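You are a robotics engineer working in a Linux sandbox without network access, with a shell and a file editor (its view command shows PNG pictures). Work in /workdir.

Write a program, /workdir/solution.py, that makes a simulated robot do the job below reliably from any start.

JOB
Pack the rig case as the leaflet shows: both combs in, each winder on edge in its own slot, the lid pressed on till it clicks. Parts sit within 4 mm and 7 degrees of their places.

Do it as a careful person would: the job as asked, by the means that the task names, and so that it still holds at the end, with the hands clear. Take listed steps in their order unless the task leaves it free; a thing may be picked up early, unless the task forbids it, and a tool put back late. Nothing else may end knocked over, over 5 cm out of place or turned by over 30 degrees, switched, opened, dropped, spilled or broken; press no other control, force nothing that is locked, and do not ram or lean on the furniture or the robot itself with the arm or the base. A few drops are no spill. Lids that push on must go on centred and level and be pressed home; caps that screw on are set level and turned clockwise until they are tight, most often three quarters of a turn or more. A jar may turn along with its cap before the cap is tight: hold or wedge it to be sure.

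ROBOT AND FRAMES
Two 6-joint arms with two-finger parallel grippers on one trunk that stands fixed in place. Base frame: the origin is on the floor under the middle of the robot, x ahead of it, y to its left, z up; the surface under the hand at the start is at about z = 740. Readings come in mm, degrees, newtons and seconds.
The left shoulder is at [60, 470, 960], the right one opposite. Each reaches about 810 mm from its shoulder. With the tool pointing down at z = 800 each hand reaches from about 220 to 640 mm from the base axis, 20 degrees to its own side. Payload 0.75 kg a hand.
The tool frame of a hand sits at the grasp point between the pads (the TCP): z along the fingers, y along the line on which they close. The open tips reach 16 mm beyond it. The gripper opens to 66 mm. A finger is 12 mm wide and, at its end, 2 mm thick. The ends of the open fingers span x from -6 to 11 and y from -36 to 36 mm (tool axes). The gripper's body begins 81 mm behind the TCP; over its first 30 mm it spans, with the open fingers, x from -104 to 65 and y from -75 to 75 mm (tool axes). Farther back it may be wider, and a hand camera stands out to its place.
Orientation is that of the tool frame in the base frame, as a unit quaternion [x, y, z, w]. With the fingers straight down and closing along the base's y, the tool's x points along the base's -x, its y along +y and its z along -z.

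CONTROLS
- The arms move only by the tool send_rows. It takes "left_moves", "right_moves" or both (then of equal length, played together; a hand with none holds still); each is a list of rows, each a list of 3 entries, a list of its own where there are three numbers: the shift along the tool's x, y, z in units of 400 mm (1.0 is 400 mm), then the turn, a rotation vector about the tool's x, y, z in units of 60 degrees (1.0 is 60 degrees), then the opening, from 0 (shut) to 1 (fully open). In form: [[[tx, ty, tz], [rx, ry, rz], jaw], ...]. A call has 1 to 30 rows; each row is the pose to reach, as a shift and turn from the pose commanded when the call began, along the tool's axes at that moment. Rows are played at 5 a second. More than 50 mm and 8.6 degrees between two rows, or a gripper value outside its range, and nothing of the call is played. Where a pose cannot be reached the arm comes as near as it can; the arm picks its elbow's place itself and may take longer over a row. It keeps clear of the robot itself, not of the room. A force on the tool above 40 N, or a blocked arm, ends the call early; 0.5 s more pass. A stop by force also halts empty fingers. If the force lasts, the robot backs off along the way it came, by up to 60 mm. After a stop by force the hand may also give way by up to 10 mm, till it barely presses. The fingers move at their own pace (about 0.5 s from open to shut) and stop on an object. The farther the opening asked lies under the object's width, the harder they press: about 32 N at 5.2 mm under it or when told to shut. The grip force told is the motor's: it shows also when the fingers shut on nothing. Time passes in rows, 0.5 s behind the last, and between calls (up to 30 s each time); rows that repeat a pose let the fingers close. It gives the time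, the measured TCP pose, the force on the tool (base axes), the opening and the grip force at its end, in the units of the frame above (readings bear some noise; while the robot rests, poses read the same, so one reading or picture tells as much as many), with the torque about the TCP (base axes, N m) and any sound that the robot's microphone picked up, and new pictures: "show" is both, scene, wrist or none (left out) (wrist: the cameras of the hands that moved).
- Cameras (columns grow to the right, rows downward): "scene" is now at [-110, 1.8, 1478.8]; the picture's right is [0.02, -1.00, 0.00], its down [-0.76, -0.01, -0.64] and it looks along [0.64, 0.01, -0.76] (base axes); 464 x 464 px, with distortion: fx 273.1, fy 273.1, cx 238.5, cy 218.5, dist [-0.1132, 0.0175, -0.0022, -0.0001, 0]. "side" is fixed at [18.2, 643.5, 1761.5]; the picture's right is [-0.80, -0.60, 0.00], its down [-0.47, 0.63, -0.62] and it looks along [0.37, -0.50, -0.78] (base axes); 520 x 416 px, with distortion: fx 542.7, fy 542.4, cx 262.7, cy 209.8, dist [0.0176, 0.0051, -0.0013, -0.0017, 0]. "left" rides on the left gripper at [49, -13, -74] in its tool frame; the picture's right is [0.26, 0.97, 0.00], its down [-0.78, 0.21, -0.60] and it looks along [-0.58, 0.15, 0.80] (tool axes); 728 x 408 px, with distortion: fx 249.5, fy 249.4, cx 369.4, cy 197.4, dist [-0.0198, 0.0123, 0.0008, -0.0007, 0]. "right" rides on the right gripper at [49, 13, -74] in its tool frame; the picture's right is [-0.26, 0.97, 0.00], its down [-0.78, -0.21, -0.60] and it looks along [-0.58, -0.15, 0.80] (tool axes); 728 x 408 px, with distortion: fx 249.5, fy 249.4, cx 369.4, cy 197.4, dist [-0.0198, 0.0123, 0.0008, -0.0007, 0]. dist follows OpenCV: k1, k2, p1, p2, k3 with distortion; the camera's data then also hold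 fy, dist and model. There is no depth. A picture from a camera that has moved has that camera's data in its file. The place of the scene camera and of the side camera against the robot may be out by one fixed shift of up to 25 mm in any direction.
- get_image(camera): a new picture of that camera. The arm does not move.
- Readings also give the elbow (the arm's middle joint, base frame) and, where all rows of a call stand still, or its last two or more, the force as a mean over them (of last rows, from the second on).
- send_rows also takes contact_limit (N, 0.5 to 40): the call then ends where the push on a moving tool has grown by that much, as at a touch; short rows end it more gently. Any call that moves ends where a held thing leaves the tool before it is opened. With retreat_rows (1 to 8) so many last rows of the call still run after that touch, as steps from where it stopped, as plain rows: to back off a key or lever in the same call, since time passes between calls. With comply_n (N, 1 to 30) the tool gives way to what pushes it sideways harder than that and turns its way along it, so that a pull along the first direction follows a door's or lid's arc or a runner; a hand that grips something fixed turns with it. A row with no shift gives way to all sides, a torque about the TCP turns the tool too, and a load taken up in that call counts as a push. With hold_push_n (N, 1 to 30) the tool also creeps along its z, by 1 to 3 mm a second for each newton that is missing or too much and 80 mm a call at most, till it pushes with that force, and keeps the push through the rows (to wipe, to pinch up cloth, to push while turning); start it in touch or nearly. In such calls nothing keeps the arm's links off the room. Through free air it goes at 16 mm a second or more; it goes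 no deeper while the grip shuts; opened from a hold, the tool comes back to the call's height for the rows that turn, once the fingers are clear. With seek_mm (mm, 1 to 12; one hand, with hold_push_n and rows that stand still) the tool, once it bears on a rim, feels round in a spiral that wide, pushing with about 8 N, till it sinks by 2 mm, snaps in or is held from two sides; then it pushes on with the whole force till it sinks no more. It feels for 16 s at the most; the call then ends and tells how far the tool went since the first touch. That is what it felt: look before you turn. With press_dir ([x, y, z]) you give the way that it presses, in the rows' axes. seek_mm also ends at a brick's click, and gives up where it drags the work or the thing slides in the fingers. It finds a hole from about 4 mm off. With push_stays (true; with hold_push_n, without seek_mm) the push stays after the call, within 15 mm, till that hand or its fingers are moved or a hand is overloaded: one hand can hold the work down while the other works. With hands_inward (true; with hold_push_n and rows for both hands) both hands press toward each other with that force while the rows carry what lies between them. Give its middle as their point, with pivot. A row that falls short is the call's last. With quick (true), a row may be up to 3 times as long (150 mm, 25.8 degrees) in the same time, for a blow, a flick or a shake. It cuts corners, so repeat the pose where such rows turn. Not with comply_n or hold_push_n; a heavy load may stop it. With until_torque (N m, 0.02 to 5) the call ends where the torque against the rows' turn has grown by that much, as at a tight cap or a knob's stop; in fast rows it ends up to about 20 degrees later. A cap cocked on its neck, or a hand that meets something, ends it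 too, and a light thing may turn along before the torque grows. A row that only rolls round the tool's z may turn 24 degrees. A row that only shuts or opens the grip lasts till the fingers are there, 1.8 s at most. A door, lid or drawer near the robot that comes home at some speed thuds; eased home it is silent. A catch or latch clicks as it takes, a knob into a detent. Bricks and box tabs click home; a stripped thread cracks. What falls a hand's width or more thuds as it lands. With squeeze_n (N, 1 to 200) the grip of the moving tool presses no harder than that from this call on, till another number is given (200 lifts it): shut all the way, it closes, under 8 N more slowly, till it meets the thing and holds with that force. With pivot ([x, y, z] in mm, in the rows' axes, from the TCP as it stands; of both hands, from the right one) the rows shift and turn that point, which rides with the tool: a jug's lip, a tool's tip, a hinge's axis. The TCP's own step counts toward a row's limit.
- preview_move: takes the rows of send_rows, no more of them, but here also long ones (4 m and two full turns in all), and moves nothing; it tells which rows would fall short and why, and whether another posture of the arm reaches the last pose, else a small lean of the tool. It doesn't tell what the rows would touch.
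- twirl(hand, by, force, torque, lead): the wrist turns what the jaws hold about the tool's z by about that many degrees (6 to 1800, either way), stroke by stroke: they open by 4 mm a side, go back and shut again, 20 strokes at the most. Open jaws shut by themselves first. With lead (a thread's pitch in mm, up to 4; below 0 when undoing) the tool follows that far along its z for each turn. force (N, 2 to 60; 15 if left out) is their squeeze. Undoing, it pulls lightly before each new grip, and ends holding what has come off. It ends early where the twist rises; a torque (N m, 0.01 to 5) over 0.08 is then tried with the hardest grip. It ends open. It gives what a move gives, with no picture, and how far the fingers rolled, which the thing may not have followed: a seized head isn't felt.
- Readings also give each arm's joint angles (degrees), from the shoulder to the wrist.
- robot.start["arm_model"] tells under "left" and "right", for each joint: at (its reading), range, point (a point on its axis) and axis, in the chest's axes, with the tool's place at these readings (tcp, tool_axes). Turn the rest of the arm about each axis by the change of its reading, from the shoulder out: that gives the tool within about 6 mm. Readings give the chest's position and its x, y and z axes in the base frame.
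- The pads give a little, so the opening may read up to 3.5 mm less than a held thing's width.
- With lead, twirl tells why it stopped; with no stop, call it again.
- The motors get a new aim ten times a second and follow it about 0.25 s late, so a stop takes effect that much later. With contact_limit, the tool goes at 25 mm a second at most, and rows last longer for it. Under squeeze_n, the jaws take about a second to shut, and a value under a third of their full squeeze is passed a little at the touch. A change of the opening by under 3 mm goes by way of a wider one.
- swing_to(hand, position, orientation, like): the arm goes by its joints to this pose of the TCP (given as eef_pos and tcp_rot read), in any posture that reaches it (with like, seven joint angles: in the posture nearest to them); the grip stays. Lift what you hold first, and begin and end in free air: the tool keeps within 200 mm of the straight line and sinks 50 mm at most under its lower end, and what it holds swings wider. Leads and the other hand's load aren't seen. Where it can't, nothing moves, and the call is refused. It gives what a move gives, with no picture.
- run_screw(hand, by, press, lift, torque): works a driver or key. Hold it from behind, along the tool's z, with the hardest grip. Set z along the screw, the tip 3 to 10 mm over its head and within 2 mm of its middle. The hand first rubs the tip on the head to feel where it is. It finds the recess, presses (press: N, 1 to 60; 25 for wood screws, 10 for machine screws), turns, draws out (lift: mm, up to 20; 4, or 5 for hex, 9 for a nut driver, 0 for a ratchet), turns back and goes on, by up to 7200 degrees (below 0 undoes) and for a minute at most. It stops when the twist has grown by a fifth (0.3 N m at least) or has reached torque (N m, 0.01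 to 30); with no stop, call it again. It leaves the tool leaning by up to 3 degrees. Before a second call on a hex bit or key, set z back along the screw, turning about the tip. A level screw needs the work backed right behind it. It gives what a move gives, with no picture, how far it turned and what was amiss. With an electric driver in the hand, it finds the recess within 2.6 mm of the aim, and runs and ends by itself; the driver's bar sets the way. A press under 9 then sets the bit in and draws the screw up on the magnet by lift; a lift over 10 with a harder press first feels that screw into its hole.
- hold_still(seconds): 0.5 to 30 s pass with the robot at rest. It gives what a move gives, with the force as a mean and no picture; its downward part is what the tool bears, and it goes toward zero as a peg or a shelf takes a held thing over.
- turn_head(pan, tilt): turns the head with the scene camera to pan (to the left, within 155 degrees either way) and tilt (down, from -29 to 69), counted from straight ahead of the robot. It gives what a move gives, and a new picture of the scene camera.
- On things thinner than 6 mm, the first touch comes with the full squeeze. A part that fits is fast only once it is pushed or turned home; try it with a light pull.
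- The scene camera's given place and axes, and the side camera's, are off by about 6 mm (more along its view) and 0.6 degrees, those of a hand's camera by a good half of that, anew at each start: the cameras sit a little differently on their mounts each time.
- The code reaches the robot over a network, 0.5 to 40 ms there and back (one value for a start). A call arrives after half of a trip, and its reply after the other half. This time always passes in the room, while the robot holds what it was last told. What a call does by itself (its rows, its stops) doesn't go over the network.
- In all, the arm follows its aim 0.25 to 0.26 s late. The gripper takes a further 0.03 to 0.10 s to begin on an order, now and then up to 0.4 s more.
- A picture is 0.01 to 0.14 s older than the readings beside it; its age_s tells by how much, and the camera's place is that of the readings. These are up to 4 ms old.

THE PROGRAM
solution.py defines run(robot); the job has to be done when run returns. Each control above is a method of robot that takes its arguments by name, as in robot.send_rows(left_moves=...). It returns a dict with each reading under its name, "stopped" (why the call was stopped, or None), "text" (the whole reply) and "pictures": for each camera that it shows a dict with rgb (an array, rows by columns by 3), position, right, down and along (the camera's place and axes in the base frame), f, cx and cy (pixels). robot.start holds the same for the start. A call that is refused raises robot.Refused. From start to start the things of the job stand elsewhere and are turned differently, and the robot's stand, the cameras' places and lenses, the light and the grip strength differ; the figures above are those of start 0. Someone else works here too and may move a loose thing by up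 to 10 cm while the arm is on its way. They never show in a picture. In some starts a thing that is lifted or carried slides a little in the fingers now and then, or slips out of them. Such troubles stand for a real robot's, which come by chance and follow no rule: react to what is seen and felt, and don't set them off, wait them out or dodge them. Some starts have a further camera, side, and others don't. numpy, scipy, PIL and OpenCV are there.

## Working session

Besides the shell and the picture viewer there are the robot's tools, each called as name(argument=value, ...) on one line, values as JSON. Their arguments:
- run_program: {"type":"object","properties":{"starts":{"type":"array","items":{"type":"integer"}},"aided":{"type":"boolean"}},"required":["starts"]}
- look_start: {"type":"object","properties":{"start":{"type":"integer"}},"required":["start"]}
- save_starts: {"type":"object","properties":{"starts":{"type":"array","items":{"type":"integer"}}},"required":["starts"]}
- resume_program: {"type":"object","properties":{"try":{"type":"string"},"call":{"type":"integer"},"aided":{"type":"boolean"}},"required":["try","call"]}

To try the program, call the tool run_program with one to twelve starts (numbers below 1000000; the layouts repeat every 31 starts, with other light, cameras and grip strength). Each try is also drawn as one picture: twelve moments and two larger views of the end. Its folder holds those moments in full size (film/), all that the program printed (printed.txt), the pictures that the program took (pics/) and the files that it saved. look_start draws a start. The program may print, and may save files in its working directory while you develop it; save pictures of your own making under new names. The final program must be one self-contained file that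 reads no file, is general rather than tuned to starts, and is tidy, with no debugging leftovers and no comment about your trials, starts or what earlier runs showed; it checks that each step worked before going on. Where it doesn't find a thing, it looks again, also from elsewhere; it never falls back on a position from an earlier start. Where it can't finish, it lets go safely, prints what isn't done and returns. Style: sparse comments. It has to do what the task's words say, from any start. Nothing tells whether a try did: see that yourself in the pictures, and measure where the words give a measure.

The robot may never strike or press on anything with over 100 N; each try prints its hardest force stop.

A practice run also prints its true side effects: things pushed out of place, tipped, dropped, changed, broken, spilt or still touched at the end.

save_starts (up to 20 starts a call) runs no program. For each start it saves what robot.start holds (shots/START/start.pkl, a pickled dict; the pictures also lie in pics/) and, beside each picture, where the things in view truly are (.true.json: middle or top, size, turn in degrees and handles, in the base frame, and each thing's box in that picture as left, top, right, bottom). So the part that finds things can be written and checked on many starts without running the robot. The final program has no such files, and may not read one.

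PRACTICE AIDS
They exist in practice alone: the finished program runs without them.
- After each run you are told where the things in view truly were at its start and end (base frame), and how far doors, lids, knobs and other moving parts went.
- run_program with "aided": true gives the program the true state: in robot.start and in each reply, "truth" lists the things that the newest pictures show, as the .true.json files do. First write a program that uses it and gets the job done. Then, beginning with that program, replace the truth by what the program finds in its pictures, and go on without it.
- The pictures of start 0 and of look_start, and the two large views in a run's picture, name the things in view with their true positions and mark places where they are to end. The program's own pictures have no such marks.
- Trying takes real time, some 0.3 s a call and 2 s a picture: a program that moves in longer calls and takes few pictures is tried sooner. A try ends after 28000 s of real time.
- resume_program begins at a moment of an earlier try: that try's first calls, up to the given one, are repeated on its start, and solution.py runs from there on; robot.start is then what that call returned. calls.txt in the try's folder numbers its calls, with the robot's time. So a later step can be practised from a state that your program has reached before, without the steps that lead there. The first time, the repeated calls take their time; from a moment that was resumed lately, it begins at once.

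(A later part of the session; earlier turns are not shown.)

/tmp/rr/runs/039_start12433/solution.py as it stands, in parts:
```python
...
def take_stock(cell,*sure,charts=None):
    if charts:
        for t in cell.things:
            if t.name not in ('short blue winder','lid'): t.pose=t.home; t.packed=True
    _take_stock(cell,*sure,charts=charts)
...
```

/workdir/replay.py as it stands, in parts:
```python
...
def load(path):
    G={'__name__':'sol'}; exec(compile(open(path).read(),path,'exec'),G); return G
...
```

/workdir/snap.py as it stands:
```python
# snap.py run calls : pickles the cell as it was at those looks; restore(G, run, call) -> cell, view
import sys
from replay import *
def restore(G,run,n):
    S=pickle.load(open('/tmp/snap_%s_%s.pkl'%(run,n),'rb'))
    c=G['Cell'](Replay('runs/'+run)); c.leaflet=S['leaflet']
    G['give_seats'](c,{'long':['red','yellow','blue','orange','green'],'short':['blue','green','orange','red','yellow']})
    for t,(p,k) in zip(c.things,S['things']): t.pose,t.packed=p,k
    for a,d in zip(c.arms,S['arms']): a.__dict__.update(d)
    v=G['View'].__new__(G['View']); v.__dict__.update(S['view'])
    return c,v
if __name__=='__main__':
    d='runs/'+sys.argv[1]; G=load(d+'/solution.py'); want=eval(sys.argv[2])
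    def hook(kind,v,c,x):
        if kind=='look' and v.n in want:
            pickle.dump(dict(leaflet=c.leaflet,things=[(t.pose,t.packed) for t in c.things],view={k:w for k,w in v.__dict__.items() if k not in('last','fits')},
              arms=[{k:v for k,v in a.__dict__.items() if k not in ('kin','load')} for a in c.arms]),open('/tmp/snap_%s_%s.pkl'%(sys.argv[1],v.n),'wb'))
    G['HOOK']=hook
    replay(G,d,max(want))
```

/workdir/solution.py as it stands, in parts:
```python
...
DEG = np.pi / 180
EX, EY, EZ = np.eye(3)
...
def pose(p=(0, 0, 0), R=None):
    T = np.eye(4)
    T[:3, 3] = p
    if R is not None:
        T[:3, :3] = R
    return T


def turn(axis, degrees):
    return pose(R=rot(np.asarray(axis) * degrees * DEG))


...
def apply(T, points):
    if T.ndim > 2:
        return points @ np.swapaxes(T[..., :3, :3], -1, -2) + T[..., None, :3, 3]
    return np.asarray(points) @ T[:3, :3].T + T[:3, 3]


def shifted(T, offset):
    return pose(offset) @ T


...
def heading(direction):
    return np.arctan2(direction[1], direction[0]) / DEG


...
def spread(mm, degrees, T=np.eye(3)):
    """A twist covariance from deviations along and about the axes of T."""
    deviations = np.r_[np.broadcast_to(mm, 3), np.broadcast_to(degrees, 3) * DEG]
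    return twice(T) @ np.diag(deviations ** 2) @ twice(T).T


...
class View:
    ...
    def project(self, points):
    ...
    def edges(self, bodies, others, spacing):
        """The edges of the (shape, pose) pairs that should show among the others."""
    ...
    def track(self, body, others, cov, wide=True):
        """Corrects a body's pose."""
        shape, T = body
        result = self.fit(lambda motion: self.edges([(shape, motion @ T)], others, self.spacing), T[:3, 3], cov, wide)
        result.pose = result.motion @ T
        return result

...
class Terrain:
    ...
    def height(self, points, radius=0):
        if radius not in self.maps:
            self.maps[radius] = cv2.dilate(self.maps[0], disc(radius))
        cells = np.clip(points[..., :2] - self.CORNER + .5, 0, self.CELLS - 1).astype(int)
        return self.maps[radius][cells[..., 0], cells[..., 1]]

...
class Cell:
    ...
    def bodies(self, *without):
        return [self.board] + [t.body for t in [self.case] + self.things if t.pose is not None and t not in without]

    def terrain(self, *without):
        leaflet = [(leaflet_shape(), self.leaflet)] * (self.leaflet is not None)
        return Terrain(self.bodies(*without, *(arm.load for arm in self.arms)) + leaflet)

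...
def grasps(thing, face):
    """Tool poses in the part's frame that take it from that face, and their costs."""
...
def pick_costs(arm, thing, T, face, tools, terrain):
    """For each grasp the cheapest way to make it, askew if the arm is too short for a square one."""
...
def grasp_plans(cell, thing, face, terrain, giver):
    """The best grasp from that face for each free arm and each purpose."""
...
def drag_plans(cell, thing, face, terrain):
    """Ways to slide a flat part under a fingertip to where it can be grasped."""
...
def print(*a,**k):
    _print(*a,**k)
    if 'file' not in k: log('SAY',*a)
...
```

```bash
cd /workdir && cat src/b_vision.py
```

```text
# ---------------------------------------------------------------- edge fitting

PAINTS = {
    'none': (90, 90, 90), 'table': (175, 140, 100), 'board': (118, 122, 118), 'line': (190, 192, 188),
    'block': (175, 142, 95), 'case': (48, 49, 53), 'rib': (105, 107, 112), 'comb': (205, 205, 200),
    'slot': (150, 150, 146), 'mat': (84, 85, 89), 'pane': (62, 76, 76), 'paper': (210, 210, 210),
    'red': (170, 38, 42), 'orange': (220, 112, 40), 'yellow': (205, 172, 38), 'green': (48, 128, 58),
    'blue': (34, 76, 168),
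}
HUES = {'red': (8, 45, .35), 'orange': (48, 71, .52), 'yellow': (75, 108, .4),
        'green': (115, 190, .25), 'blue': (205, 260, .25)}
FADING = ('orange', 'yellow')
PAINT = {name: i for i, name in enumerate(PAINTS)}
OPPONENT = np.array([[1 / 3, 1, .5], [1 / 3, -1, .5], [1 / 3, 0, -1]], np.float32)
SIDE_SHADE = -0.45
SHARPNESS = 2.5  # pixels; a fold nearer than this to the outline does not show


def features(rgb):
    """Log brightness, red against green, yellow against blue."""
    return np.log(np.asarray(rgb, np.float32) + 12) @ OPPONENT


LOOKS = features(list(PAINTS.values()))


def sample(image, pixels):
    return cv2.remap(image, pixels.astype(np.float32), None, cv2.INTER_LINEAR)


def colour_masks(looks, slack=0):
    """Which pixels show each colour, given their features relative to grey; with slack, also under glare."""
    hue, purity = np.arctan2(looks[..., 2], looks[..., 1]) / DEG % 360, norm(looks[..., 1:])
    return {colour: (hue > a - 10 * slack) & (hue < b + 10 * slack) & (purity > least * (1 - .55 * slack))
            for colour, (a, b, least) in HUES.items()}


def box(x, y, z, paint):
    return [min(x), min(y), min(z), max(x), max(y), max(z), PAINT[paint]]


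class Shape:
    """A rigid set of boxes with points strewn along their edges."""

    def __init__(self, boxes, step=1.5):
        boxes = np.array(boxes, float)
        self.lo, self.hi, self.paint = boxes[:, :3], boxes[:, 3:6], boxes[:, 6].astype(int)
        self.extent, self.panes = np.array([self.lo.min(0), self.hi.max(0)]), self.paint == PAINT['pane']
        rows = []
        for i, size in enumerate(self.hi - self.lo):
            if self.paint[i] == PAINT['table']:
                continue
            for axis, a, b in itertools.product(range(3), (0, 1), (0, 1)):
                pitch = step if size[axis] < 300 else 2 * step
                n = int(round(size[axis] / pitch))
                part = np.tile(np.r_[np.roll([0., a, b], axis), axis, i, pitch, len(rows)], (n, 1))
                part[:, axis] = (np.arange(n) + .5) / max(n, 1)
                rows.append(part)
        rows = np.vstack(rows)
        fraction, owner = rows[:, :3], rows[:, 4].astype(int)
        self.points = self.lo[owner] + fraction * (self.hi - self.lo)[owner]
        self.along = np.eye(3)[rows[:, 3].astype(int)]
        self.faces = (2 * fraction - 1) * (1 - self.along)
        self.step, self.edge = rows[:, 5], rows[:, 6].astype(int)


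def slabs(origin, rays, lo, hi):
    step = 1 / np.where(abs(rays) < 1e-7, 1e-7, rays).astype(np.float32).T[:, :, None]
    a = (lo - origin).astype(np.float32).T[:, None] * step
    b = (hi - origin).astype(np.float32).T[:, None] * step
    enter = np.minimum(a, b)
    near, far = enter.max(0), np.maximum(a, b).min(0)
    return np.where((near <= far) & (far > 0), near, np.inf), enter


def cast(origin, rays, bodies):
    """What each ray meets first among (shape, pose) pairs: distance, paint, body, how far the face looks up."""
    depth, upward = np.full(len(rays), np.inf), np.ones(len(rays))
    paint, owner = np.zeros(len(rays), int), np.full(len(rays), -1)
    for k, (shape, T) in enumerate(bodies):
        o, d = apply(inv(T), origin), rays @ T[:3, :3]
        i = np.flatnonzero(slabs(o, d, shape.extent[:1], shape.extent[1:])[0][:, 0] < depth)
        if not len(i):
            continue
        near, enter = slabs(o, d[i], shape.lo, shape.hi)
        near[:, shape.panes] = np.inf
        rows, first = np.arange(len(i)), near.argmin(1)
        closer = near[rows, first] < depth[i]
        i, rows, first = i[closer], rows[closer], first[closer]
        depth[i], paint[i], owner[i] = near[rows, first], shape.paint[first], k
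        axis = enter[:, rows, first].argmax(0)
        upward[i] = -np.sign(d[i, axis]) * T[2, axis]
    return depth, paint, owner, upward


def panes_crossed(origin, rays, depth, bodies):
    """How many see-through faces tint each ray; the walls of a shell show from its inside only."""
    count = np.zeros(len(rays))
    for shape, T in bodies:
        if shape.panes.any():
            d, lo, hi = rays @ T[:3, :3], shape.lo[shape.panes], shape.hi[shape.panes]
            outward = d[:, :2] @ (lo + hi).T[:2] >= 0
            count += (outward & (slabs(apply(inv(T), origin), d, lo, hi)[0] < depth[:, None])).sum(1)
    return count


class Edges:
    """Model points with their edge's direction and the change of colour across it; at folds it may go either way."""

    def __init__(self, points, along, change, variance=1.5, folds=False):
        self.points, self.along, self.change, self.variance, self.folds = points, along, change, variance, folds
        weight = change * [0.25, 1, 1]
        self.weight = (weight / np.maximum((weight * change).sum(1), 1e-6)[:, None]).astype(np.float32)

    def __len__(self):
        return len(self.points)

    def moved(self, T):
        return Edges(apply(T, self.points), self.along @ T[:3, :3].T, self.change, self.variance, self.folds)


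class Fit:
    """A fit's outcome: the share of all edge points that match, and the lesser of those along x and along y."""

    def __init__(self, motion, cov, matched=0, shown=0):
        self.motion, self.cov, self.matched, self.shown = motion, cov, matched, shown
        self.share = self.weakest = matched / max(shown, 1)
        self.evidence = matched * self.share ** 2
        self.info, self.pull = np.zeros((6, 6)), np.zeros(6)


class View:
    """One picture with its lens, its camera's pose and the pixels that are not hidden."""

    def __init__(self, picture, reach=480., spacing=4.):
        self.reach, self.spacing = reach, spacing
        self.rgb = np.asarray(picture['rgb'], np.float32)
        smooth = cv2.GaussianBlur(self.rgb, (0, 0), 0.7)
        self.features = features(smooth)
        self.focal = np.array([picture['f'], picture.get('fy', picture['f'])])
        self.centre = np.array([picture['cx'], picture['cy']])
        self.dist = np.array(picture.get('dist', np.zeros(5)), float)
        u, _, vt = np.linalg.svd(np.c_[picture['right'], picture['down'], picture['along']])
        self.pose = pose(picture['position'], u @ vt)
        self.clear = np.zeros(self.rgb.shape[:2], np.uint8)
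        self.clear[2:-2, 2:-2] = 1
        looks = self.features[::4, ::4].reshape(-1, 3)
        dull = looks[(norm(looks[:, 1:]) < .22) & (looks[:, 0] > 4.4) & (looks[:, 0] < 5.45)]
        tint = np.median(np.vstack([dull, np.zeros((200, 3))]), 0).astype(np.float32)
        # Where red saturates, yellow and orange fade toward white; `washed` is how warm such a pixel may truly be.
        restored = self.features[..., 2] * np.clip((smooth[..., 1] - 190) / 25, 1, 2.5)
        self.washed = np.maximum(restored - tint[2], (smooth[..., 1] - 232) / 60) * (smooth[..., 0] > 232)
        self.features[..., 1:] -= tint[1:]

    def project(self, points):
        c = apply(inv(self.pose), points)
        x, y = np.moveaxis(c[..., :2] / np.maximum(c[..., 2:], 1.), -1, 0)
        k1, k2, p1, p2, k3 = self.dist
        r = np.minimum(x * x + y * y, 4)
        gain = 1 + r * (k1 + r * (k2 + r * k3))
        a, b = np.clip(x, -2, 2), np.clip(y, -2, 2)
        bent = [x * gain + 2 * p1 * a * b + p2 * (r + 2 * a * a), y * gain + p1 * (r + 2 * b * b) + 2 * p2 * a * b]
        return np.stack(bent, -1) * self.focal + self.centre

    def rays(self, pixels):
        flat = (np.asarray(pixels, float).reshape(-1, 1, 2) - self.centre) / self.focal
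        xy = cv2.undistortPoints(flat, np.eye(3), self.dist)[:, 0]
        return unit(np.c_[xy, np.ones(len(xy))]) @ self.pose[:3, :3].T

    def shows(self, pixels):
        h, w = self.clear.shape
        return self.clear[np.clip(pixels[..., 1] + .5, 0, h - 1).astype(int),
                          np.clip(pixels[..., 0] + .5, 0, w - 1).astype(int)] > 0

    def sees(self, points):
        return self.shows(self.project(points)) & ((points - self.pose[:3, 3]) @ self.pose[:3, 2] > 10)

    def hide(self, corners, margin=2):
        """Masks the convex body with these corners."""
        depth = (corners - self.pose[:3, 3]) @ self.pose[:3, 2] - 4
        cuts = [corners[i] + (corners[j] - corners[i]) * depth[i] / (depth[i] - depth[j])
                for i in np.flatnonzero(depth > 0) for j in np.flatnonzero(depth <= 0)]
        if depth.max() > 0:
            hull = cv2.convexHull(np.round(self.project(np.vstack([corners[depth > 0]] + cuts))).astype(np.int32))
            cv2.fillConvexPoly(self.clear, hull, 0)
            cv2.polylines(self.clear, [hull], True, 0, 2 * margin + 1)

    def across(self, points, along):
        """Pixels, unit normals in the picture and pixels per mm along the edge."""
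        pixels = self.project(points)
        tangent = self.project(points + along * .5) - pixels
        return pixels, unit(tangent)[:, ::-1] * [1, -1], 2 * norm(tangent)

    def edges(self, bodies, others, spacing):
        """The edges of the (shape, pose) pairs that should show among the others."""
        eye, found = self.pose[:3, 3], []
        for shape, T in bodies:
            toward, points = apply(inv(T), eye) - shape.points, apply(T, shape.points)
            i = ((shape.faces * toward).max(1) > 0) & (norm(toward) < self.reach) & self.sees(points)
            points, along = points[i], shape.along[i] @ T[:3, :3].T
            pixels, normals, scale = self.across(points, along)
            keep = np.diff(np.cumsum(scale * shape.step[i]) // spacing, prepend=0) > 0
            edge = shape.edge[i][keep]
            found.append([a[keep] for a in (points, along, pixels, normals)] + [np.bincount(edge)[edge]])
        points, along, pixels, normals, in_line = (np.concatenate(a) for a in zip(*found))
        if not len(points):
            return Edges(points, along, points)
        rays = self.rays(np.vstack([pixels - .6 * normals, pixels + .6 * normals]))
        depth, paint, owner, upward = (a.reshape(2, -1) for a in cast(eye, rays, [*bodies, *others]))
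        look = LOOKS[paint].astype(float)
        look[..., 0] += SIDE_SHADE * (1 - np.clip(upward, 0, 1)) * (paint != PAINT['case'])
        own, other = (panes_crossed(eye, rays, depth.ravel(), group).reshape(2, -1) for group in (bodies, others))
        look += (1 - .55 ** (own + other))[..., None] * (LOOKS[PAINT['pane']] - look)
        change = look[1] - look[0]
        off = depth - norm(points - eye)
        slack = 1.5 + .015 * norm(points - eye)
        solid = ((owner < len(bodies)) & (abs(off) < slack)).any(0) & (norm(change) > .25)
        keep = (solid | (own[0] != own[1]) & (norm(change) > .09)) & (off.min(0) > -slack)
        folds = (paint[0] == paint[1]) & (paint[0] >= PAINT['red'])
        for side in SIDES * int(folds.any()):
            keep[folds] &= cast(eye, self.rays((pixels + side * SHARPNESS * normals)[folds]), bodies)[1] > 0
        return Edges(points[keep], along[keep], change[keep], 1 + .07 * in_line[keep], folds[keep, None])

    @staticmethod
    def strip(image, pixels, normals, offsets):
        at = (pixels[:, None] + offsets[..., None] * normals[:, None]).astype(np.float32)
        return cv2.remap(image, at, None, cv2.INTER_LINEAR, borderMode=cv2.BORDER_REPLICATE), at

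    def responses(self, edges, pixels, normals, reach):
        """How much each place across each edge looks like that edge, 0 to 1."""
        strip, at = self.strip(self.features, pixels, normals, np.arange(-reach - 1.5, reach + 2)[None])
        washed = sample(self.washed, at) * (abs(edges.change[:, 2:]) > .7)
        strip[..., 2] = np.where(washed > 0, washed, strip[..., 2])
        step = strip[:, 3:] - strip[:, :-3]
        response = np.einsum('ntc,nc->nt', step, edges.weight)
        response = np.maximum(response, -.7 * response * edges.folds)
        scale = np.array([.5, 1, 1], np.float32)
        agree = response * norm(edges.change * scale)[:, None] / (norm(step * scale) + .01)
        shown = self.shows(at)
        response = np.tanh(np.maximum(response - .06, 0) * 2.2) * np.clip(agree * 2 - .5, 0, 1)
        return response, shown[:, 3:] & shown[:, :-3]

    def sharpen(self, pixels, normals, offsets):
        """The steepest place of the colour step near each offset, to a fraction of a pixel."""
        grid = np.arange(-3, 3.1, .5)
        strip = self.strip(self.rgb, pixels, normals, offsets[:, None] + grid)[0]
        slope = np.einsum('ntc,nc->nt', strip[:, 2:] - strip[:, :-2], strip[:, 9] - strip[:, 3])
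        slope = np.maximum(slope - .45 * slope[:, 2:-2].max(1, keepdims=True), 1e-6)
        return offsets + slope @ grid[1:-1] / slope.sum(1)

    def linearise(self, edges, motion, pivot):
        points = apply(motion, edges.points)
        pixels, normals, _ = self.across(points, edges.along @ motion[:3, :3].T)
        shift = ((self.project(points + .1 * np.eye(3)[:, None]) - pixels) * normals).sum(-1).T * 10
        return pixels, normals, np.c_[shift, np.cross(points - apply(motion, pivot), shift)]

    def search(self, edges, pivot, cov):
        """The twist about the pivot that lays the most edges on their like; an annealed random search."""
        pixels, normals, J = self.linearise(edges, np.eye(4), pivot)
        root = np.linalg.cholesky(cov)
        _, sizes, axes = np.linalg.svd(J @ root / np.sqrt(len(J)), full_matrices=False)
        root = root @ axes.T
        A = (J @ root).T.astype(np.float32)
        reach = int(np.clip(3 * np.percentile(norm(A.T), 90), 6, 110))
        response, shown = self.responses(edges, pixels, normals, reach)
        response = np.where(shown, response, 0).astype(np.float32)
        base = np.arange(len(J)) * (2 * reach + 1)
        random = np.random.default_rng(0)
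        z = np.vstack([np.zeros(6), random.normal(size=(2000, 6)) * random.uniform(.4, 1.5, (2000, 1))])
        width = np.clip(.3 * sizes[1], 1.5, 9)
        while True:
            size = 2 * int(round(width * .75)) + 1
            soft = ndimage.uniform_filter1d(ndimage.maximum_filter1d(response, size), size)
            soft = np.where(shown, soft, np.maximum(soft, .25))
            soft[:, [0, -1]] = .1
            at = np.clip(z.astype(np.float32) @ A + (reach + .5), 0, 2 * reach).astype(np.int32)
            score = soft.ravel()[at + base].mean(1) - (z * z).sum(1) * max(.003, .5 / len(J))
            best = z[np.argsort(-score)[:30]]
            if width <= 1.5:
                return root @ best[0]
            jitter = random.normal(size=(750, 6)) * np.minimum(.5, .45 * width / np.maximum(sizes, 1e-6))
            z = np.vstack([best, np.repeat(best, 25, 0) + jitter])
            width *= .7

    def match(self, edges, pixels, normals, width):
        reach = int(2 * width + 1)
        response, shown = self.responses(edges, pixels, normals, reach)
        grid = np.arange(-reach, reach + 1)
        peaks = response * shown * (response >= ndimage.maximum_filter1d(response, 3))
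        peaks[:, [0, -1]] = 0
        k = (peaks * np.exp(-.5 * (grid / (1.3 * width)) ** 2)).argmax(1)
        strength = peaks[np.arange(len(k)), k]
        return self.sharpen(pixels, normals, grid[k]), np.where(strength > .15, strength, 0), shown[:, reach]

    def fit(self, edges_at, pivot, cov, wide=True, twist=np.zeros(6)):
        """The rigid motion of a model, with prior `cov` about `pivot`, that matches the picture.

        edges_at(motion) gives the model's visible edges after such a motion."""
        prior = np.linalg.inv(cov)

        def motion():
            return nudged(pose(pivot), twist) @ pose(-pivot)

        if wide:
            edges = edges_at(motion())
            if len(edges) >= 8:
                twist = twist + self.search(edges, pivot + twist[:3], cov)
        for widths in ((5, 3), (2, 1.4, 1.2)) if wide else ((2.5, 1.6, 1.2),):
            edges, start = edges_at(motion()), motion()
            if len(edges) < 8:
                return Fit(np.eye(4), cov)
            for width in widths:
                pixels, normals, J = self.linearise(edges, motion() @ inv(start), apply(start, pivot))
                offset, strength, shown = self.match(edges, pixels, normals, width)
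                step = np.zeros(6)
                for _ in range(4):
                    weight = strength / (1 + ((offset - J @ step) / (.7 * width)) ** 2) ** 2 / edges.variance
                    info = J.T @ (J * weight[:, None])
                    step = np.linalg.solve(info + prior, J.T @ (weight * offset) - prior @ twist)
                twist = np.r_[twist[:3] + step[:3], rotvec(rot(step[3:]) @ rot(twist[3:]))]
        good = (strength > 0) & (abs(offset - J @ step) < 1.3)
        result = Fit(motion(), np.linalg.inv(info + prior), good.sum(), (shown | good).sum())
        result.info, result.pull = info, (info + prior) @ twist
        ways = abs(edges.along).argmax(1)
        result.weakest = ((np.bincount(ways, good) + 10) / (np.bincount(ways, shown | good) + 10))[:2].min()
        return result

    def locate(self, bodies, others, cov, wide=True):
        """Corrects the camera's pose against bodies that stand still; from several starts if it is very unsure."""
        guess = self.pose

        def edges_at(motion):
            self.pose = inv(motion) @ guess
            edges = self.edges(bodies, others, 1.75 * self.spacing)
            self.pose = guess
            return edges.moved(motion)

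        starts = np.random.default_rng(0).multivariate_normal(np.zeros(6), cov, 5 * (np.trace(cov) > 100))
        result = max((self.fit(edges_at, guess[:3, 3], cov, wide, twist) for twist in (np.zeros(6), *starts, *-starts)),
                     key=lambda fit: fit.evidence)
        result.pose = inv(result.motion) @ guess
        return result

    def track(self, body, others, cov, wide=True):
        """Corrects a body's pose."""
        shape, T = body
        result = self.fit(lambda motion: self.edges([(shape, motion @ T)], others, self.spacing), T[:3, 3], cov, wide)
        result.pose = result.motion @ T
        return result

    def slide(self, thing, T, others):
        """How far along its length a coloured bar lies from T, and the length in mm that still does not agree."""
        lo, hi, eye = thing.patch[0], thing.patch[-1], self.pose[:3, 3]
        origin, marks = apply(inv(T), eye), np.arange(-hi[0] - 30, hi[0] + 30)
        points = apply(T, np.outer(marks, EX) + np.clip(origin, lo + 3.5, hi - 3.5) * [0, 1, 1])
        rays, pixels = unit(points - eye), self.project(points)
        depth, paint, _, _ = cast(eye, rays, others)
        behind = depth - norm(points - eye)
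        telling = self.sees(points) & (behind > 0) & (paint != PAINT[thing.colour])
        uncluttered = (paint > PAINT['table']) | (behind < 45)
        looks = sample(self.features, pixels[None])[0]
        offsets = np.outer(np.arange(-30, 30.1, .5), EX)
        covered = np.isfinite(slabs(origin, rays @ T[:3, :3], lo + offsets, hi + offsets)[0])
        surely, maybe = (masks[thing.colour][:, None] for masks in (colour_masks(.65 * looks), colour_masks(looks, 1)))
        if thing.colour in FADING:
            maybe |= sample(self.washed, pixels[:, None]) > .15
            surely |= (sample(cv2.erode(self.washed, disc(3)), pixels[:, None]) > .45) & (LOOKS[paint, 2:] < .2)
        wrong = np.where(covered, ~maybe, surely & uncluttered[:, None])[telling].sum(0)
        best = np.argmin(wrong + .3 * norm(offsets))
        return offsets[best], wrong[best]

    def belies(self, comb, T):
        """Whether a comb at T shows a plain face where its slots should be, or slots on its back."""
        facing, marks = unit(apply(inv(T), self.pose[:3, 3]))[2], np.arange(-2.5 * SLOT_PITCH, 2.5 * SLOT_PITCH)
        points = apply(T, np.outer(marks, EX) + np.sign(facing) * comb.half[2] * EZ)
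        seen = self.sees(points)
        if abs(facing) < .6 or seen.mean() < .5:
            return False
        light = sample(self.features, self.project(points[None, seen]))
        bands = (light - light.mean(1))[0, :, 0] * np.exp(2j * np.pi * marks[seen] / SLOT_PITCH)
        return (abs(bands.mean()) > .055) != (facing > 0)
```

```bash
cd /workdir && export OMP_NUM_THREADS=1; cat > troll.py <<'E'
import sys
from snap import *
import numpy as np, dev
G=load(sys.argv[3] if len(sys.argv)>3 else 'solution.py'); globals().update({k:G[k] for k in 'turn EX DEG spread apply inv apart pose norm'.split()})
np.set_printoptions(precision=1,suppress=True,linewidth=200)
run=sys.argv[1]; ims=[]
name=os.environ.get('PART','short blue winder')
ref=None
for n in eval(sys.argv[2]):
    c,v=restore(G,run,n); t=[x for x in c.things if x.name==name][0]; T=c.terrain(t)
    print(n,'prior',t.pose[:3,3],np.arcsin(t.pose[2,:3])/DEG,'eye',v.pose[:3,3]-t.pose[:3,3])
    fits=[]
    for r in (-45,-30,-15,0,15,30,45):
        f=v.track((t.shape,t.pose@turn(EX,r)),c.bodies(t),spread([4,4,2],[2.5,2.5,4])); fits.append(f)
        h=apply(f.pose,t.hull)
        print('   ',r,f.pose[:3,3],np.arcsin(f.pose[2,:3])/DEG,f.matched,f.shown,'%.2f %.0f'%(f.share,f.evidence),'air %.1f'%(h[:,2]-T.height(h,0)).min(),'low %.1f'%h[:,2].min())
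    f=max(fits,key=lambda f:f.evidence)
    e=v.edges([(t.shape,f.pose)],c.bodies(t),3); p=v.project(f.pose[:3,3]).astype(int)
    im=cv2.resize(v.rgb[...,::-1].astype(np.uint8),None,fx=3,fy=3,interpolation=cv2.INTER_CUBIC)
    for q in v.project(e.points): cv2.circle(im,(int(q[0]*3+1.5),int(q[1]*3+1.5)),1,(0,255,255),-1)
    im=cv2.copyMakeBorder(im,300,300,300,300,0)[p[1]*3+30:p[1]*3+570,p[0]*3+60:p[0]*3+540].copy(); cv2.putText(im,str(n),(5,20),0,.7,(0,255,0),2); ims.append(im)
cv2.imwrite('v/a.png',np.hstack(ims[:4]))
E
python3 troll.py 041_start37202 [422,425,430,511]
```

```text
422 prior [163.6 351.2  -1.6] [ 4.1 79.3  9.9] eye [  7.3  12.2 160.3]
    -45 [162.1 352.9  -2. ] [ 4.3 35.1 54.5] 38 63 0.60 14 air -7.9 low -19.9
    -30 [165.8 351.5   0.2] [ 3.8 50.3 39.4] 39 85 0.46 8 air -3.5 low -15.5
    -15 [164.1 351.2  -1.1] [ 4.7 65.4 24.1] 81 87 0.93 70 air -2.7 low -14.7
    0 [163.8 351.4  -0.5] [ 4.1 79.2  9.9] 55 62 0.89 43 air 0.2 low -10.4
    15 [164.2 351.1  -0.7] [ 4.5 83.7 -4.3] 80 91 0.88 62 air -3.0 low -9.5
    30 [163.9 351.3  -1.9] [  4.4  69.6 -19.9] 75 126 0.60 27 air -8.0 low -14.3
    45 [164.1 351.1  -1.2] [  3.9  55.2 -34.5] 41 83 0.49 10 air -4.1 low -16.1
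425 prior [164.1 351.2  -1.1] [ 4.7 65.4 24.1] eye [-106.8   48.9  105.9]
    -45 [157.7 355.6  -3.3] [ 4.9 22.  67.4] 40 105 0.38 6 air -10.3 low -22.3
    -30 [160.5 350.5  -2.1] [ 4.9 36.2 53.4] 40 119 0.34 5 air -8.3 low -20.3
    -15 [159.1 354.3  -2.9] [ 5.4 51.7 37.7] 41 88 0.47 9 air -7.5 low -19.5
    0 [163.6 351.6  -0.8] [ 4.7 75.1 14.1] 82 140 0.59 28 air -0.1 low -12.1
    15 [163.8 351.5  -0.9] [ 4.9 78.6 10.3] 135 140 0.96 126 air 0.3 low -11.5
    30 [164.9 351.2   2.1] [ 5.3 84.2 -2.4] 85 140 0.61 31 air 0.8 low -6.7
    45 [160.  354.5  -2.7] [  4.8  68.5 -20.9] 50 91 0.55 15 air -9.3 low -15.7
430 prior [164.3 351.2  -0.5] [ 5.1 83.5 -4. ] eye [-16.8  14.5 152.9]
    -45 [164.3 350.4   0.7] [ 5.5 49.3 40.2] 28 98 0.29 2 air -4.3 low -16.3
    -30 [164.2 351.1  -0.1] [ 5.6 66.4 22.9] 89 139 0.64 36 air -2.0 low -14.0
    -15 [164.  351.3  -0.5] [ 4.8 78.6 10.4] 134 139 0.96 125 air 0.6 low -11.0
    0 [163.7 351.3  -0.5] [ 5.1 83.7 -3.6] 91 105 0.87 68 air -2.2 low -9.5
    15 [164.2 351.2  -0.1] [  5.2  70.5 -18.8] 46 70 0.66 20 air -5.4 low -12.8
    30 [163.8 351.4  -0.7] [  5.1  55.8 -33.7] 72 95 0.76 41 air -4.4 low -16.4
    45 [162.6 350.4   0.9] [  5.6  41.8 -47.6] 34 96 0.35 4 air -5.2 low -17.2
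511 prior [164.  351.5  -0.3] [ 5.  78.1 10.8] eye [  0.8  13.  110.4]
    -45 [161.9 352.4  -1. ] [ 5.  34.1 55.4] 54 91 0.59 19 air -7.5 low -19.5
    -30 [166.4 351.6   1.8] [ 4.6 49.6 40.1] 53 136 0.39 8 air -2.5 low -14.5
    -15 [164.4 351.2  -0.1] [ 5.2 65.2 24.2] 109 186 0.59 37 air -2.1 low -14.1
    0 [164.1 351.6  -0.5] [ 5.5 78.3 10.3] 132 139 0.95 119 air 0.5 low -11.5
    15 [164.2 351.5  -1.4] [ 5.4 83.7 -3.4] 110 134 0.82 74 air -2.8 low -10.5
    30 [164.1 351.3  -1.3] [  5.5  70.3 -18.9] 98 165 0.59 35 air -6.5 low -14.3
    45 [164.5 353.7   1.5] [  5.3  56.4 -33.1] 96 132 0.73 51 air -2.2 low -14.2
```

View /workdir/v/a.png

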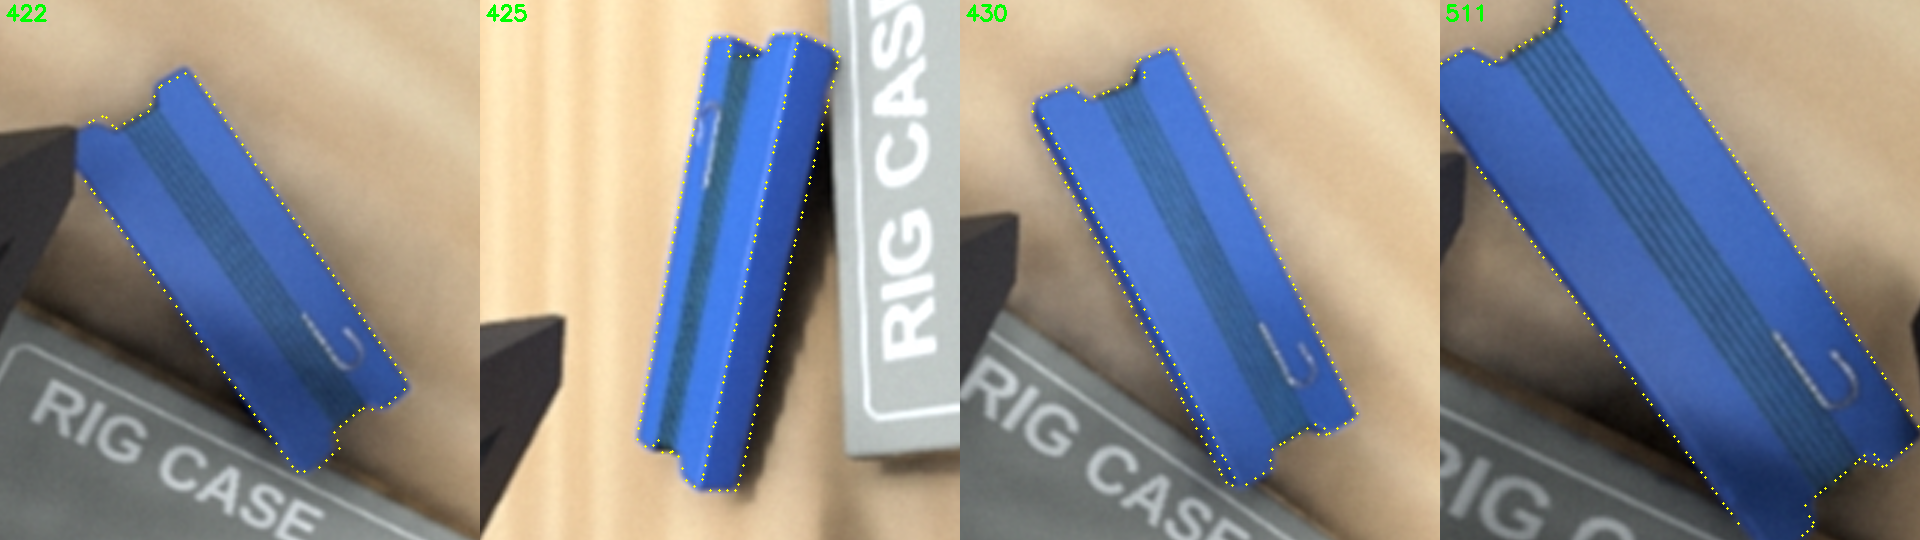

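```bash
cd /workdir && export OMP_NUM_THREADS=1; for d in runs/0*; do s=${d##*start}; if [ $((s%31)) = 2 ] && [ ${d:5:3} \> 014 ]; then echo == $d; [ -f $d/log.txt ] && grep -E "PLAN short blue|SAY|dragged" $d/log.txt | sed 's/ winder//' | cut -c1-150 | head -7 || cat $d/printed.txt; fi; done; cat > tdrag.py <<'E'
import sys
from snap import *
import numpy as np
G=load('solution.py'); globals().update({k:v for k,v in G.items() if k not in('load','print','__name__','run','sys')})
np.set_printoptions(precision=1,suppress=True,linewidth=200)
c,v=restore(G,'041_start37202',511); t=[x for x in c.things if x.name=='short blue winder'][0]; c.due=t; T=c.terrain(t)
for a in c.arms: a.mishaps=[]
print(heading(t.pose[:3,0]), t.pose[:3,3])
for p in list(grasp_plans(c,t,t.face(),T,None))+list(drag_plans(c,t,t.face(),T)): print(p.arm.name,p.purpose,'%.1f'%p.cost,p.goal[:3,3])
face=t.face(); tools,base=grasps(t,face)
for dh in (0,13,26):
  level=turn(EZ,heading(t.pose[:3,0])+dh)@turn(EX,-90*face); print('heading +',dh)
  for x in (158,164,170,176,184,199):
    print(x,[ '%.0f'%min((pick_costs(a,t,shifted(level,(x,351+dy,-7.5)),face,tools,T)[0]+base).min() for a in c.arms) for dy in (100,70,40,0,-40,-100,-170,-250,-350)])
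E
python3 tdrag.py; grep -n "def identify" -A32 src/g_find.py
```

```text
== runs/015_start33
[41 92s]  dragged off [1.4 18.5 -0.3 -0.6 0. -2.1]
[432 637s] PLAN short blue at [163.6 351.2 -1.1] left pass cost 66.42 face 1 pad [0. 0. 3.8] pitch 40.0 skew [-4.7 2.1 -48. ] goal [-101.6 172.8 85. ]
[448 671s] PLAN short blue at [-100.9 172.3 83.6] right home cost 3.66 face 0 pad [24. -0. 8.] pitch -8.0 skew [0. 0. 0.] goal [-51.8 -68.1 21.8] lean
[517 776s] SAY The case is packed and its lid has clicked.
== runs/019_start64
[414 603s] PLAN short blue at [163.5 351.2 -0.6] left aside cost 67.04 face 3 pad [-12. 0. 3.8] pitch 48.0 skew [-0. -0. -48.] goal [-130. 90. 4.5] le
[425 625s] SAY short blue: the fingers missed it
[439 659s] PLAN short blue at [163.9 351.1 -0.9] left aside cost 70.65 face 3 pad [-12. 0. 3.8] pitch 48.0 skew [-0. -0. -48.] goal [-130. 90. 4.5] le
[440 664s] SAY short blue: the arm fell short
[453 693s] PLAN short blue at [163.9 351.1 -0.9] left pass cost 73.0 face 3 pad [0. 0. 3.8] pitch 40.0 skew [-4.7 2.1 -48. ] goal [-107.3 159.3 85. ] 
[456 702s] SAY short blue: not where it was
[472 740s] PLAN short blue at [179. 364.4 -4.1] left pass cost 5.92 face 1 pad [-24. 0. 3.6] pitch 32.0 skew [0. -0. -8.] goal [-107.3 159.3 85. ] lea
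== runs/020_start3102
[100 177s] SAY long green: not where it was
[428 652s] PLAN short blue at [164.3 352.3 -2.3] left drag cost 65.04 face 3 pad [2.3 0.8 11.3] pitch 39.41 skew [0. 0. 0.] goal [184.3 352.3 -7.5] le
[438 678s]  dragged off [-24.4 3.3 5.6 9.4 29.8 4. ]
[438 678s] PLAN short blue at [160. 355.6 -2. ] left drag cost 60.57 face 3 pad [0.6 4.2 10.6] pitch -61.04 skew [0. 0. 0.] goal [180. 355.6 -7.5] lea
[446 698s]  dragged off [-26.4 3.9 7.5 0.6 16.4 4.8]
[446 698s] PLAN short blue at [153.6 359.5 -0.1] left drag cost 55.16 face 3 pad [-3.6 1.4 11.2] pitch 43.7 skew [0. 0. 0.] goal [173.6 319.5 -7.5] le
[454 718s]  dragged off [-30. 40.3 8.6 2.6 34.1 13.1]
== runs/021_start3102
[0 652s] SAY CRASH ~~~^^^^^^^^^^^^^^^^^^^ File "solution.py", line 772, in __init__ self.mount = self.told_mount = inv(self.kin.forward(self.q)) @ Vie
== runs/022_start3102
[451 1411s] PLAN short blue at [164. 351.2 -1.2] left aside cost 67.26 face 3 pad [-12. 0. 3.8] pitch 48.0 skew [-0. -0. -48.] goal [-130. 90. 4.5] le
[478 1459s] PLAN short blue at [-125.7 88.2 5.5] right pass cost 0.26 face 3 pad [-24. 0. 2.4] pitch 8.0 skew [0. 0. 0.] goal [-119.7 144.1 85. ] lean
[491 1483s] PLAN short blue at [-120.6 143.7 83.3] left aside cost 7.95 face 0 pad [24. -0. 8.] pitch -0.0 skew [0. 0. 0.] goal [-130. 150. 15.] lean 
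[515 1518s] PLAN short blue at [-129.3 148.8 15.1] right home cost 0.25 face 0 pad [0. 0. 8.] pitch 8.0 skew [0. 0. 0.] goal [-52.3 -70.4 22. ] lean 0
[590 1638s] SAY The case is packed and its lid has clicked.
== runs/023_start3102
[386 1364s] SAY long blue: not where it was
[531 1562s] PLAN short blue at [163.9 351.2 -1.1] left drag cost 65.4 face 3 pad [21.8 0.8 11.3] pitch 39.86 skew [0. 0. 0.] goal [183.9 351.2 -7.5] l
[540 1587s]  dragged off [2.1 -1.4 0.6 0.4 -0.1 3.4]
[540 1587s] PLAN short blue at [186.1 349.8 -7. ] left drag cost 49.68 face 3 pad [-0.9 -1.5 11.1] pitch 27.33 skew [0. 0. 0.] goal [161.1 349.8 -7.5]
[547 1602s]  dragged off [1.6 3.4 1.1 -0.1 -0.1 4.4]
[547 1602s] PLAN short blue at [162.6 353.2 -6.5] left drag cost 47.55 face 3 pad [1. -1.9 11.3] pitch -29.85 skew [0. 0. 0.] goal [174.6 353.2 -7.5] 
[555 1621s]  dragged off [2.4 -3.7 1.2 0.5 0.6 -0.1]
== runs/024_start6202
[399 586s] PLAN short blue at [164.7 352.9 -2.4] left pass cost 65.51 face 3 pad [-12. 0. 3.8] pitch 40.0 skew [-4.7 2.1 -48. ] goal [-133.6 152. 85. 
[410 608s] SAY short blue: the fingers missed it
[428 645s] PLAN short blue at [193. 353.1 -5.6] left pass cost 8.21 face 3 pad [-12. 0. 3.8] pitch 40.0 skew [0. -0. -8.] goal [-133.6 152. 85. ] lean
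[442 670s] PLAN short blue at [-132.5 152.6 84.1] right home cost 4.12 face 2 pad [24. -0. 8.] pitch -8.0 skew [0. 0. 0.] goal [-52.1 -69.5 21.9] lean
[517 786s] SAY The case is packed and its lid has clicked.
== runs/026_start9302
[45 102s]  dragged off [6.6 18.7 -0.6 0. -0.2 -2.1]
[420 651s] PLAN short blue at [163.4 351. -1.1] left pass cost 54.21 face 3 pad [-12. 0. 3.8] pitch 48.0 skew [-0. -0. -48.] goal [-110.4 129. 85. ] l
[430 674s] SAY short blue: the fingers missed it
[447 709s] PLAN short blue at [197.1 363.5 -5.6] left pass cost 13.85 face 1 pad [-24. 0. 3.6] pitch 32.0 skew [-0. 0. -16.] goal [-110.4 129. 85. ] l
[462 736s] PLAN short blue at [-108.1 128.9 84.9] right home cost 0.69 face 0 pad [12. -0. 8.] pitch 8.0 skew [0. 0. 0.] goal [-53. -68.8 21.9] lean 0
[537 849s] SAY The case is packed and its lid has clicked.
== runs/031_start15502
The case is packed and its lid has clicked.
== runs/035_start31002
short blue winder: the fingers missed it
lid: not where it was
The case is packed and its lid has clicked.
== runs/037_start12433
[41 98s]  dragged off [-2.3 -7.8 -0.6 -0.1 -0.1 -2.3]
[407 598s] PLAN short blue at [163.5 351.1 -1.2] left pass cost 54.48 face 3 pad [-12. 0. 3.8] pitch 48.0 skew [-0. -0. -48.] goal [-111.2 135.3 85. ]
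[411 613s] PLAN short blue at [163.5 350.9 -4.7] left pass cost 50.7 face 3 pad [0. 0. 3.6] pitch 32.0 skew [-4.8 1.7 -40. ] goal [-111.2 135.3 85. ] 
[417 621s] SAY short blue: not seen between the fingers
[427 642s] PLAN short blue at [163.7 350.4 -2.7] left pass cost 51.6 face 3 pad [0. 0. 3.8] pitch -40.0 skew [-0. -0. -40.] goal [-111.2 135.3 85. ] l
[430 652s] PLAN short blue at [168.5 353.3 -6.7] left drag cost 60.35 face 3 pad [0.3 -0.9 11.4] pitch -34.38 skew [0. 0. 0.] goal [174.5 353.3 -7.5] 
[436 666s]  dragged off [-8.7 -2.4 5.7 10.4 27.3 -6.9]
== runs/038_start12433
[453 1632s] SAY comb: does not go in
[570 1804s] SAY comb: not where it was set down
[596 1843s] SAY comb: not where it was
[634 1897s] SAY comb: no grasp in reach
[680 1958s] SAY comb: no grasp in reach
[727 2021s] SAY comb: no grasp in reach
[772 2083s] SAY comb: no grasp in reach
== runs/039_start12433
[26 828s] PLAN short blue at [145.3 360.4 -5.8] left drag cost 41.86 face 1 pad [0.2 4.5 10.5] pitch -59.0 skew [0. 0. 0.] goal [180.3 360.4 -7.5] lea
[30 840s] PLAN short blue at [140. 358.1 -6.2] left drag cost 29.1 face 1 pad [1.6 1.7 11.3] pitch -45.94 skew [0. 0. 0.] goal [175. 358.1 -7.5] lean 
[32 843s] PLAN short blue at [137.8 360.1 -6. ] left drag cost 12.82 face 1 pad [-4.4 -5.2 9.9] pitch -7.72 skew [0. 0. 0.] goal [112.8 320.1 4.5] lea
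[34 847s] PLAN short blue at [140.9 349.6 -5.4] left drag cost 30.3 face 1 pad [1.3 2. 11.2] pitch -47.52 skew [0. 0. 0.] goal [175.9 349.6 -7.5] lean
[41 862s] SAY short blue: did not slide as meant
[59 903s] PLAN short blue at [141.5 360.9 1.1] left aside cost 21.52 face 0 pad [-12. 0. 12.] pitch -0.0 skew [10. 0. 0.] goal [-130. 210. 15.] lean 0
[83 936s] PLAN short blue at [-129.6 210.4 15. ] right home cost 0.03 face 0 pad [0. 0. 8.] pitch 16.0 skew [0. 0. 0.] goal [-53.2 -69. 22. ] lean 0.0
== runs/040_start34102
short blue winder: stopped in row 1 (left hand): the held thing left the tool; the commanded pose is now the measured one
short blue winder: not where it was
The case is packed and its lid has clicked.
== runs/041_start37202
[110 189s] SAY long green: stopped in row 5 (right hand): the force on the tool passed its limit at 40 N (the readings are from after the stop); the c
[418 616s] PLAN short blue at [163.6 351.2 -1.6] left pass cost 64.87 face 3 pad [0. 0. 3.8] pitch 40.0 skew [4.7 -2.1 -48. ] goal [-117.4 154.9 85. ]
[422 630s] PLAN short blue at [164.1 351.2 -1.1] left aside cost 25.49 face 0 pad [-12. 0. 8.] pitch 16.0 skew [-20. -0. -0.] goal [-145. 210. 15.] le
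[425 642s] PLAN short blue at [163.8 351.5 -0.9] left pass cost 65.08 face 3 pad [0. 0. 3.8] pitch 40.0 skew [4.7 -2.1 -48. ] goal [-117.4 154.9 85. ]
[428 653s] PLAN short blue at [164.3 351.2 -0.5] left pass cost 35.35 face 3 pad [12. -0. 3.6] pitch 32.0 skew [-0. 0. -40.] goal [-117.4 154.9 85. ] 
[430 656s] SAY short blue: does not lie still
[446 696s] PLAN short blue at [164. 351.3 -0.5] left pass cost 66.94 face 3 pad [0. 0. 3.8] pitch 40.0 skew [4.7 -2.1 -48. ] goal [-117.4 154.9 85. ] 
-115.7161792544967 [164.  351.5  -0.3]
left aside 67.4 [-130.    90.     4.5]
left pass 65.4 [-117.4  154.9   85. ]
right aside inf [-145.   210.     4.5]
right pass inf [-113.7  152.9   85. ]
left drag 81.1 [164.  311.5  -7.5]
left drag inf [164.  251.5  -7.5]
left drag inf [164.  181.5  -7.5]
left drag inf [164.  101.5  -7.5]
left drag 86.6 [170.  311.5  -7.5]
left drag inf [170.  251.5  -7.5]
left drag inf [170.  181.5  -7.5]
left drag 108.9 [176.  311.5  -7.5]
left drag inf [176.  251.5  -7.5]
left drag inf [176.  181.5  -7.5]
left drag inf [184.  311.5  -7.5]
left drag inf [184.  251.5  -7.5]
left drag inf [184.  181.5  -7.5]
left drag 85.4 [199.  351.5  -7.5]
left drag inf [199.  311.5  -7.5]
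left drag inf [199.  251.5  -7.5]
left drag inf [199.  181.5  -7.5]
heading + 0
158 ['9', '15', '24', '44', '69', 'inf', 'inf', '152', '31']
164 ['13', '18', '29', '47', '74', 'inf', 'inf', '169', '17']
170 ['14', '23', '35', '52', '79', 'inf', 'inf', '157', '25']
176 ['16', '25', '37', '58', '100', 'inf', 'inf', '152', '9']
184 ['23', '32', '43', '68', 'inf', 'inf', 'inf', 'inf', '65']
199 ['29', '42', '56', '76', 'inf', 'inf', 'inf', 'inf', '186']
heading + 13
158 ['15', '16', '22', '64', '77', '92', 'inf', '178', '53']
164 ['18', '20', '23', '46', '60', '87', 'inf', '178', '44']
170 ['23', '23', '24', '34', '41', '73', 'inf', '202', '40']
176 ['24', '25', '28', '35', '44', '80', 'inf', '348', '84']
184 ['28', '35', '35', '43', '50', 'inf', 'inf', 'inf', '112']
199 ['38', '44', '49', '58', '74', 'inf', 'inf', 'inf', '275']
heading + 26
158 ['5', '6', '7', '58', '61', '75', '232', '217', '72']
164 ['6', '7', '7', '34', '49', '62', 'inf', '214', '75']
170 ['8', '8', '9', '19', '27', '47', 'inf', '413', '124']
176 ['9', '10', '13', '14', '23', '45', 'inf', 'inf', '144']
184 ['14', '14', '15', '22', '25', '45', 'inf', 'inf', '237']
199 ['22', '23', '24', '32', '38', '145', 'inf', 'inf', '353']
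210:def identify(cell, charts, thing, poses, terrain, slack):
211-    """The best of these poses, if any is good; an outline does not tell how far a comb or a winder is rolled over."""
212-    poses = [T for T in poses if seen_closely(charts, thing, T, (1, .6))]
213-    score, _, T = max([(0, 0, None)] + [prove(cell, charts, thing, T) for T in poses], key=lambda proof: proof[0])
214-    if score > .2 and (thing.kind == 'comb' or thing.winder and score < .7):
215-        rolls = range(0, 180 if thing.winder else 360, 30)
216-        score, _, T = max((prove(cell, charts, thing, T @ turn(EX, roll)) for roll in rolls),
217-                          key=lambda proof: proof[0] ** 2 * proof[1])
218-    if score > .2:
219-        level_score, _, level = prove(cell, charts, thing, terrain.levelled(thing, T))
220-        if level_score > score - .06:
221-            score, T = max(score, level_score), level
222-    note('identify %s %.2f' % (thing.name, score))
223-    return T if score > (.55 if thing.winder else .45) * (1 - slack) else None
224-
225-
226-def search(cell, charts, thing):
227-    """Looks for a part wherever its colour shows, then where it was last seen, and then all over the board."""
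228-    terrain, visited = Terrain(cell.bodies(cell.lid)), []
229-    twins = [twin for twin in cell.things if twin.colour == thing.colour]
230-    known = [apply(twin.pose, twin.patch) for twin in twins if twin.pose is not None]
231-    known.append(apply(cell.leaflet @ SHEET_LEAN, lattice(*SHEET.extent)))
232-    for distance in (210, 250) * 10:
233-        for chart, corners in itertools.product(charts, known):
234-            chart.erase(thing.colour, corners)
235-        guessed = guesses(charts, thing, terrain) + [(thing.last_seen,)] * (thing.last_seen is not None)
236-        if visited or guessed and seen_closely(charts, thing, guessed[0][0]):
237-            thing.pose = identify(cell, charts, thing, sum(guessed, ()), terrain, .18 * (len(visited) > 3))
238-        places = [(poses[0][:3, 3], 2) for poses in guessed]
239-        places += [(p, 1) for p in lattice((-150, -330, 0), (90, 330, 0), 240)]
240-        places = [p for p, looks in places if sum(norm(p - q) < 50 for q in visited) < looks]
241-        if thing.pose is not None or not places:
242-            return
```

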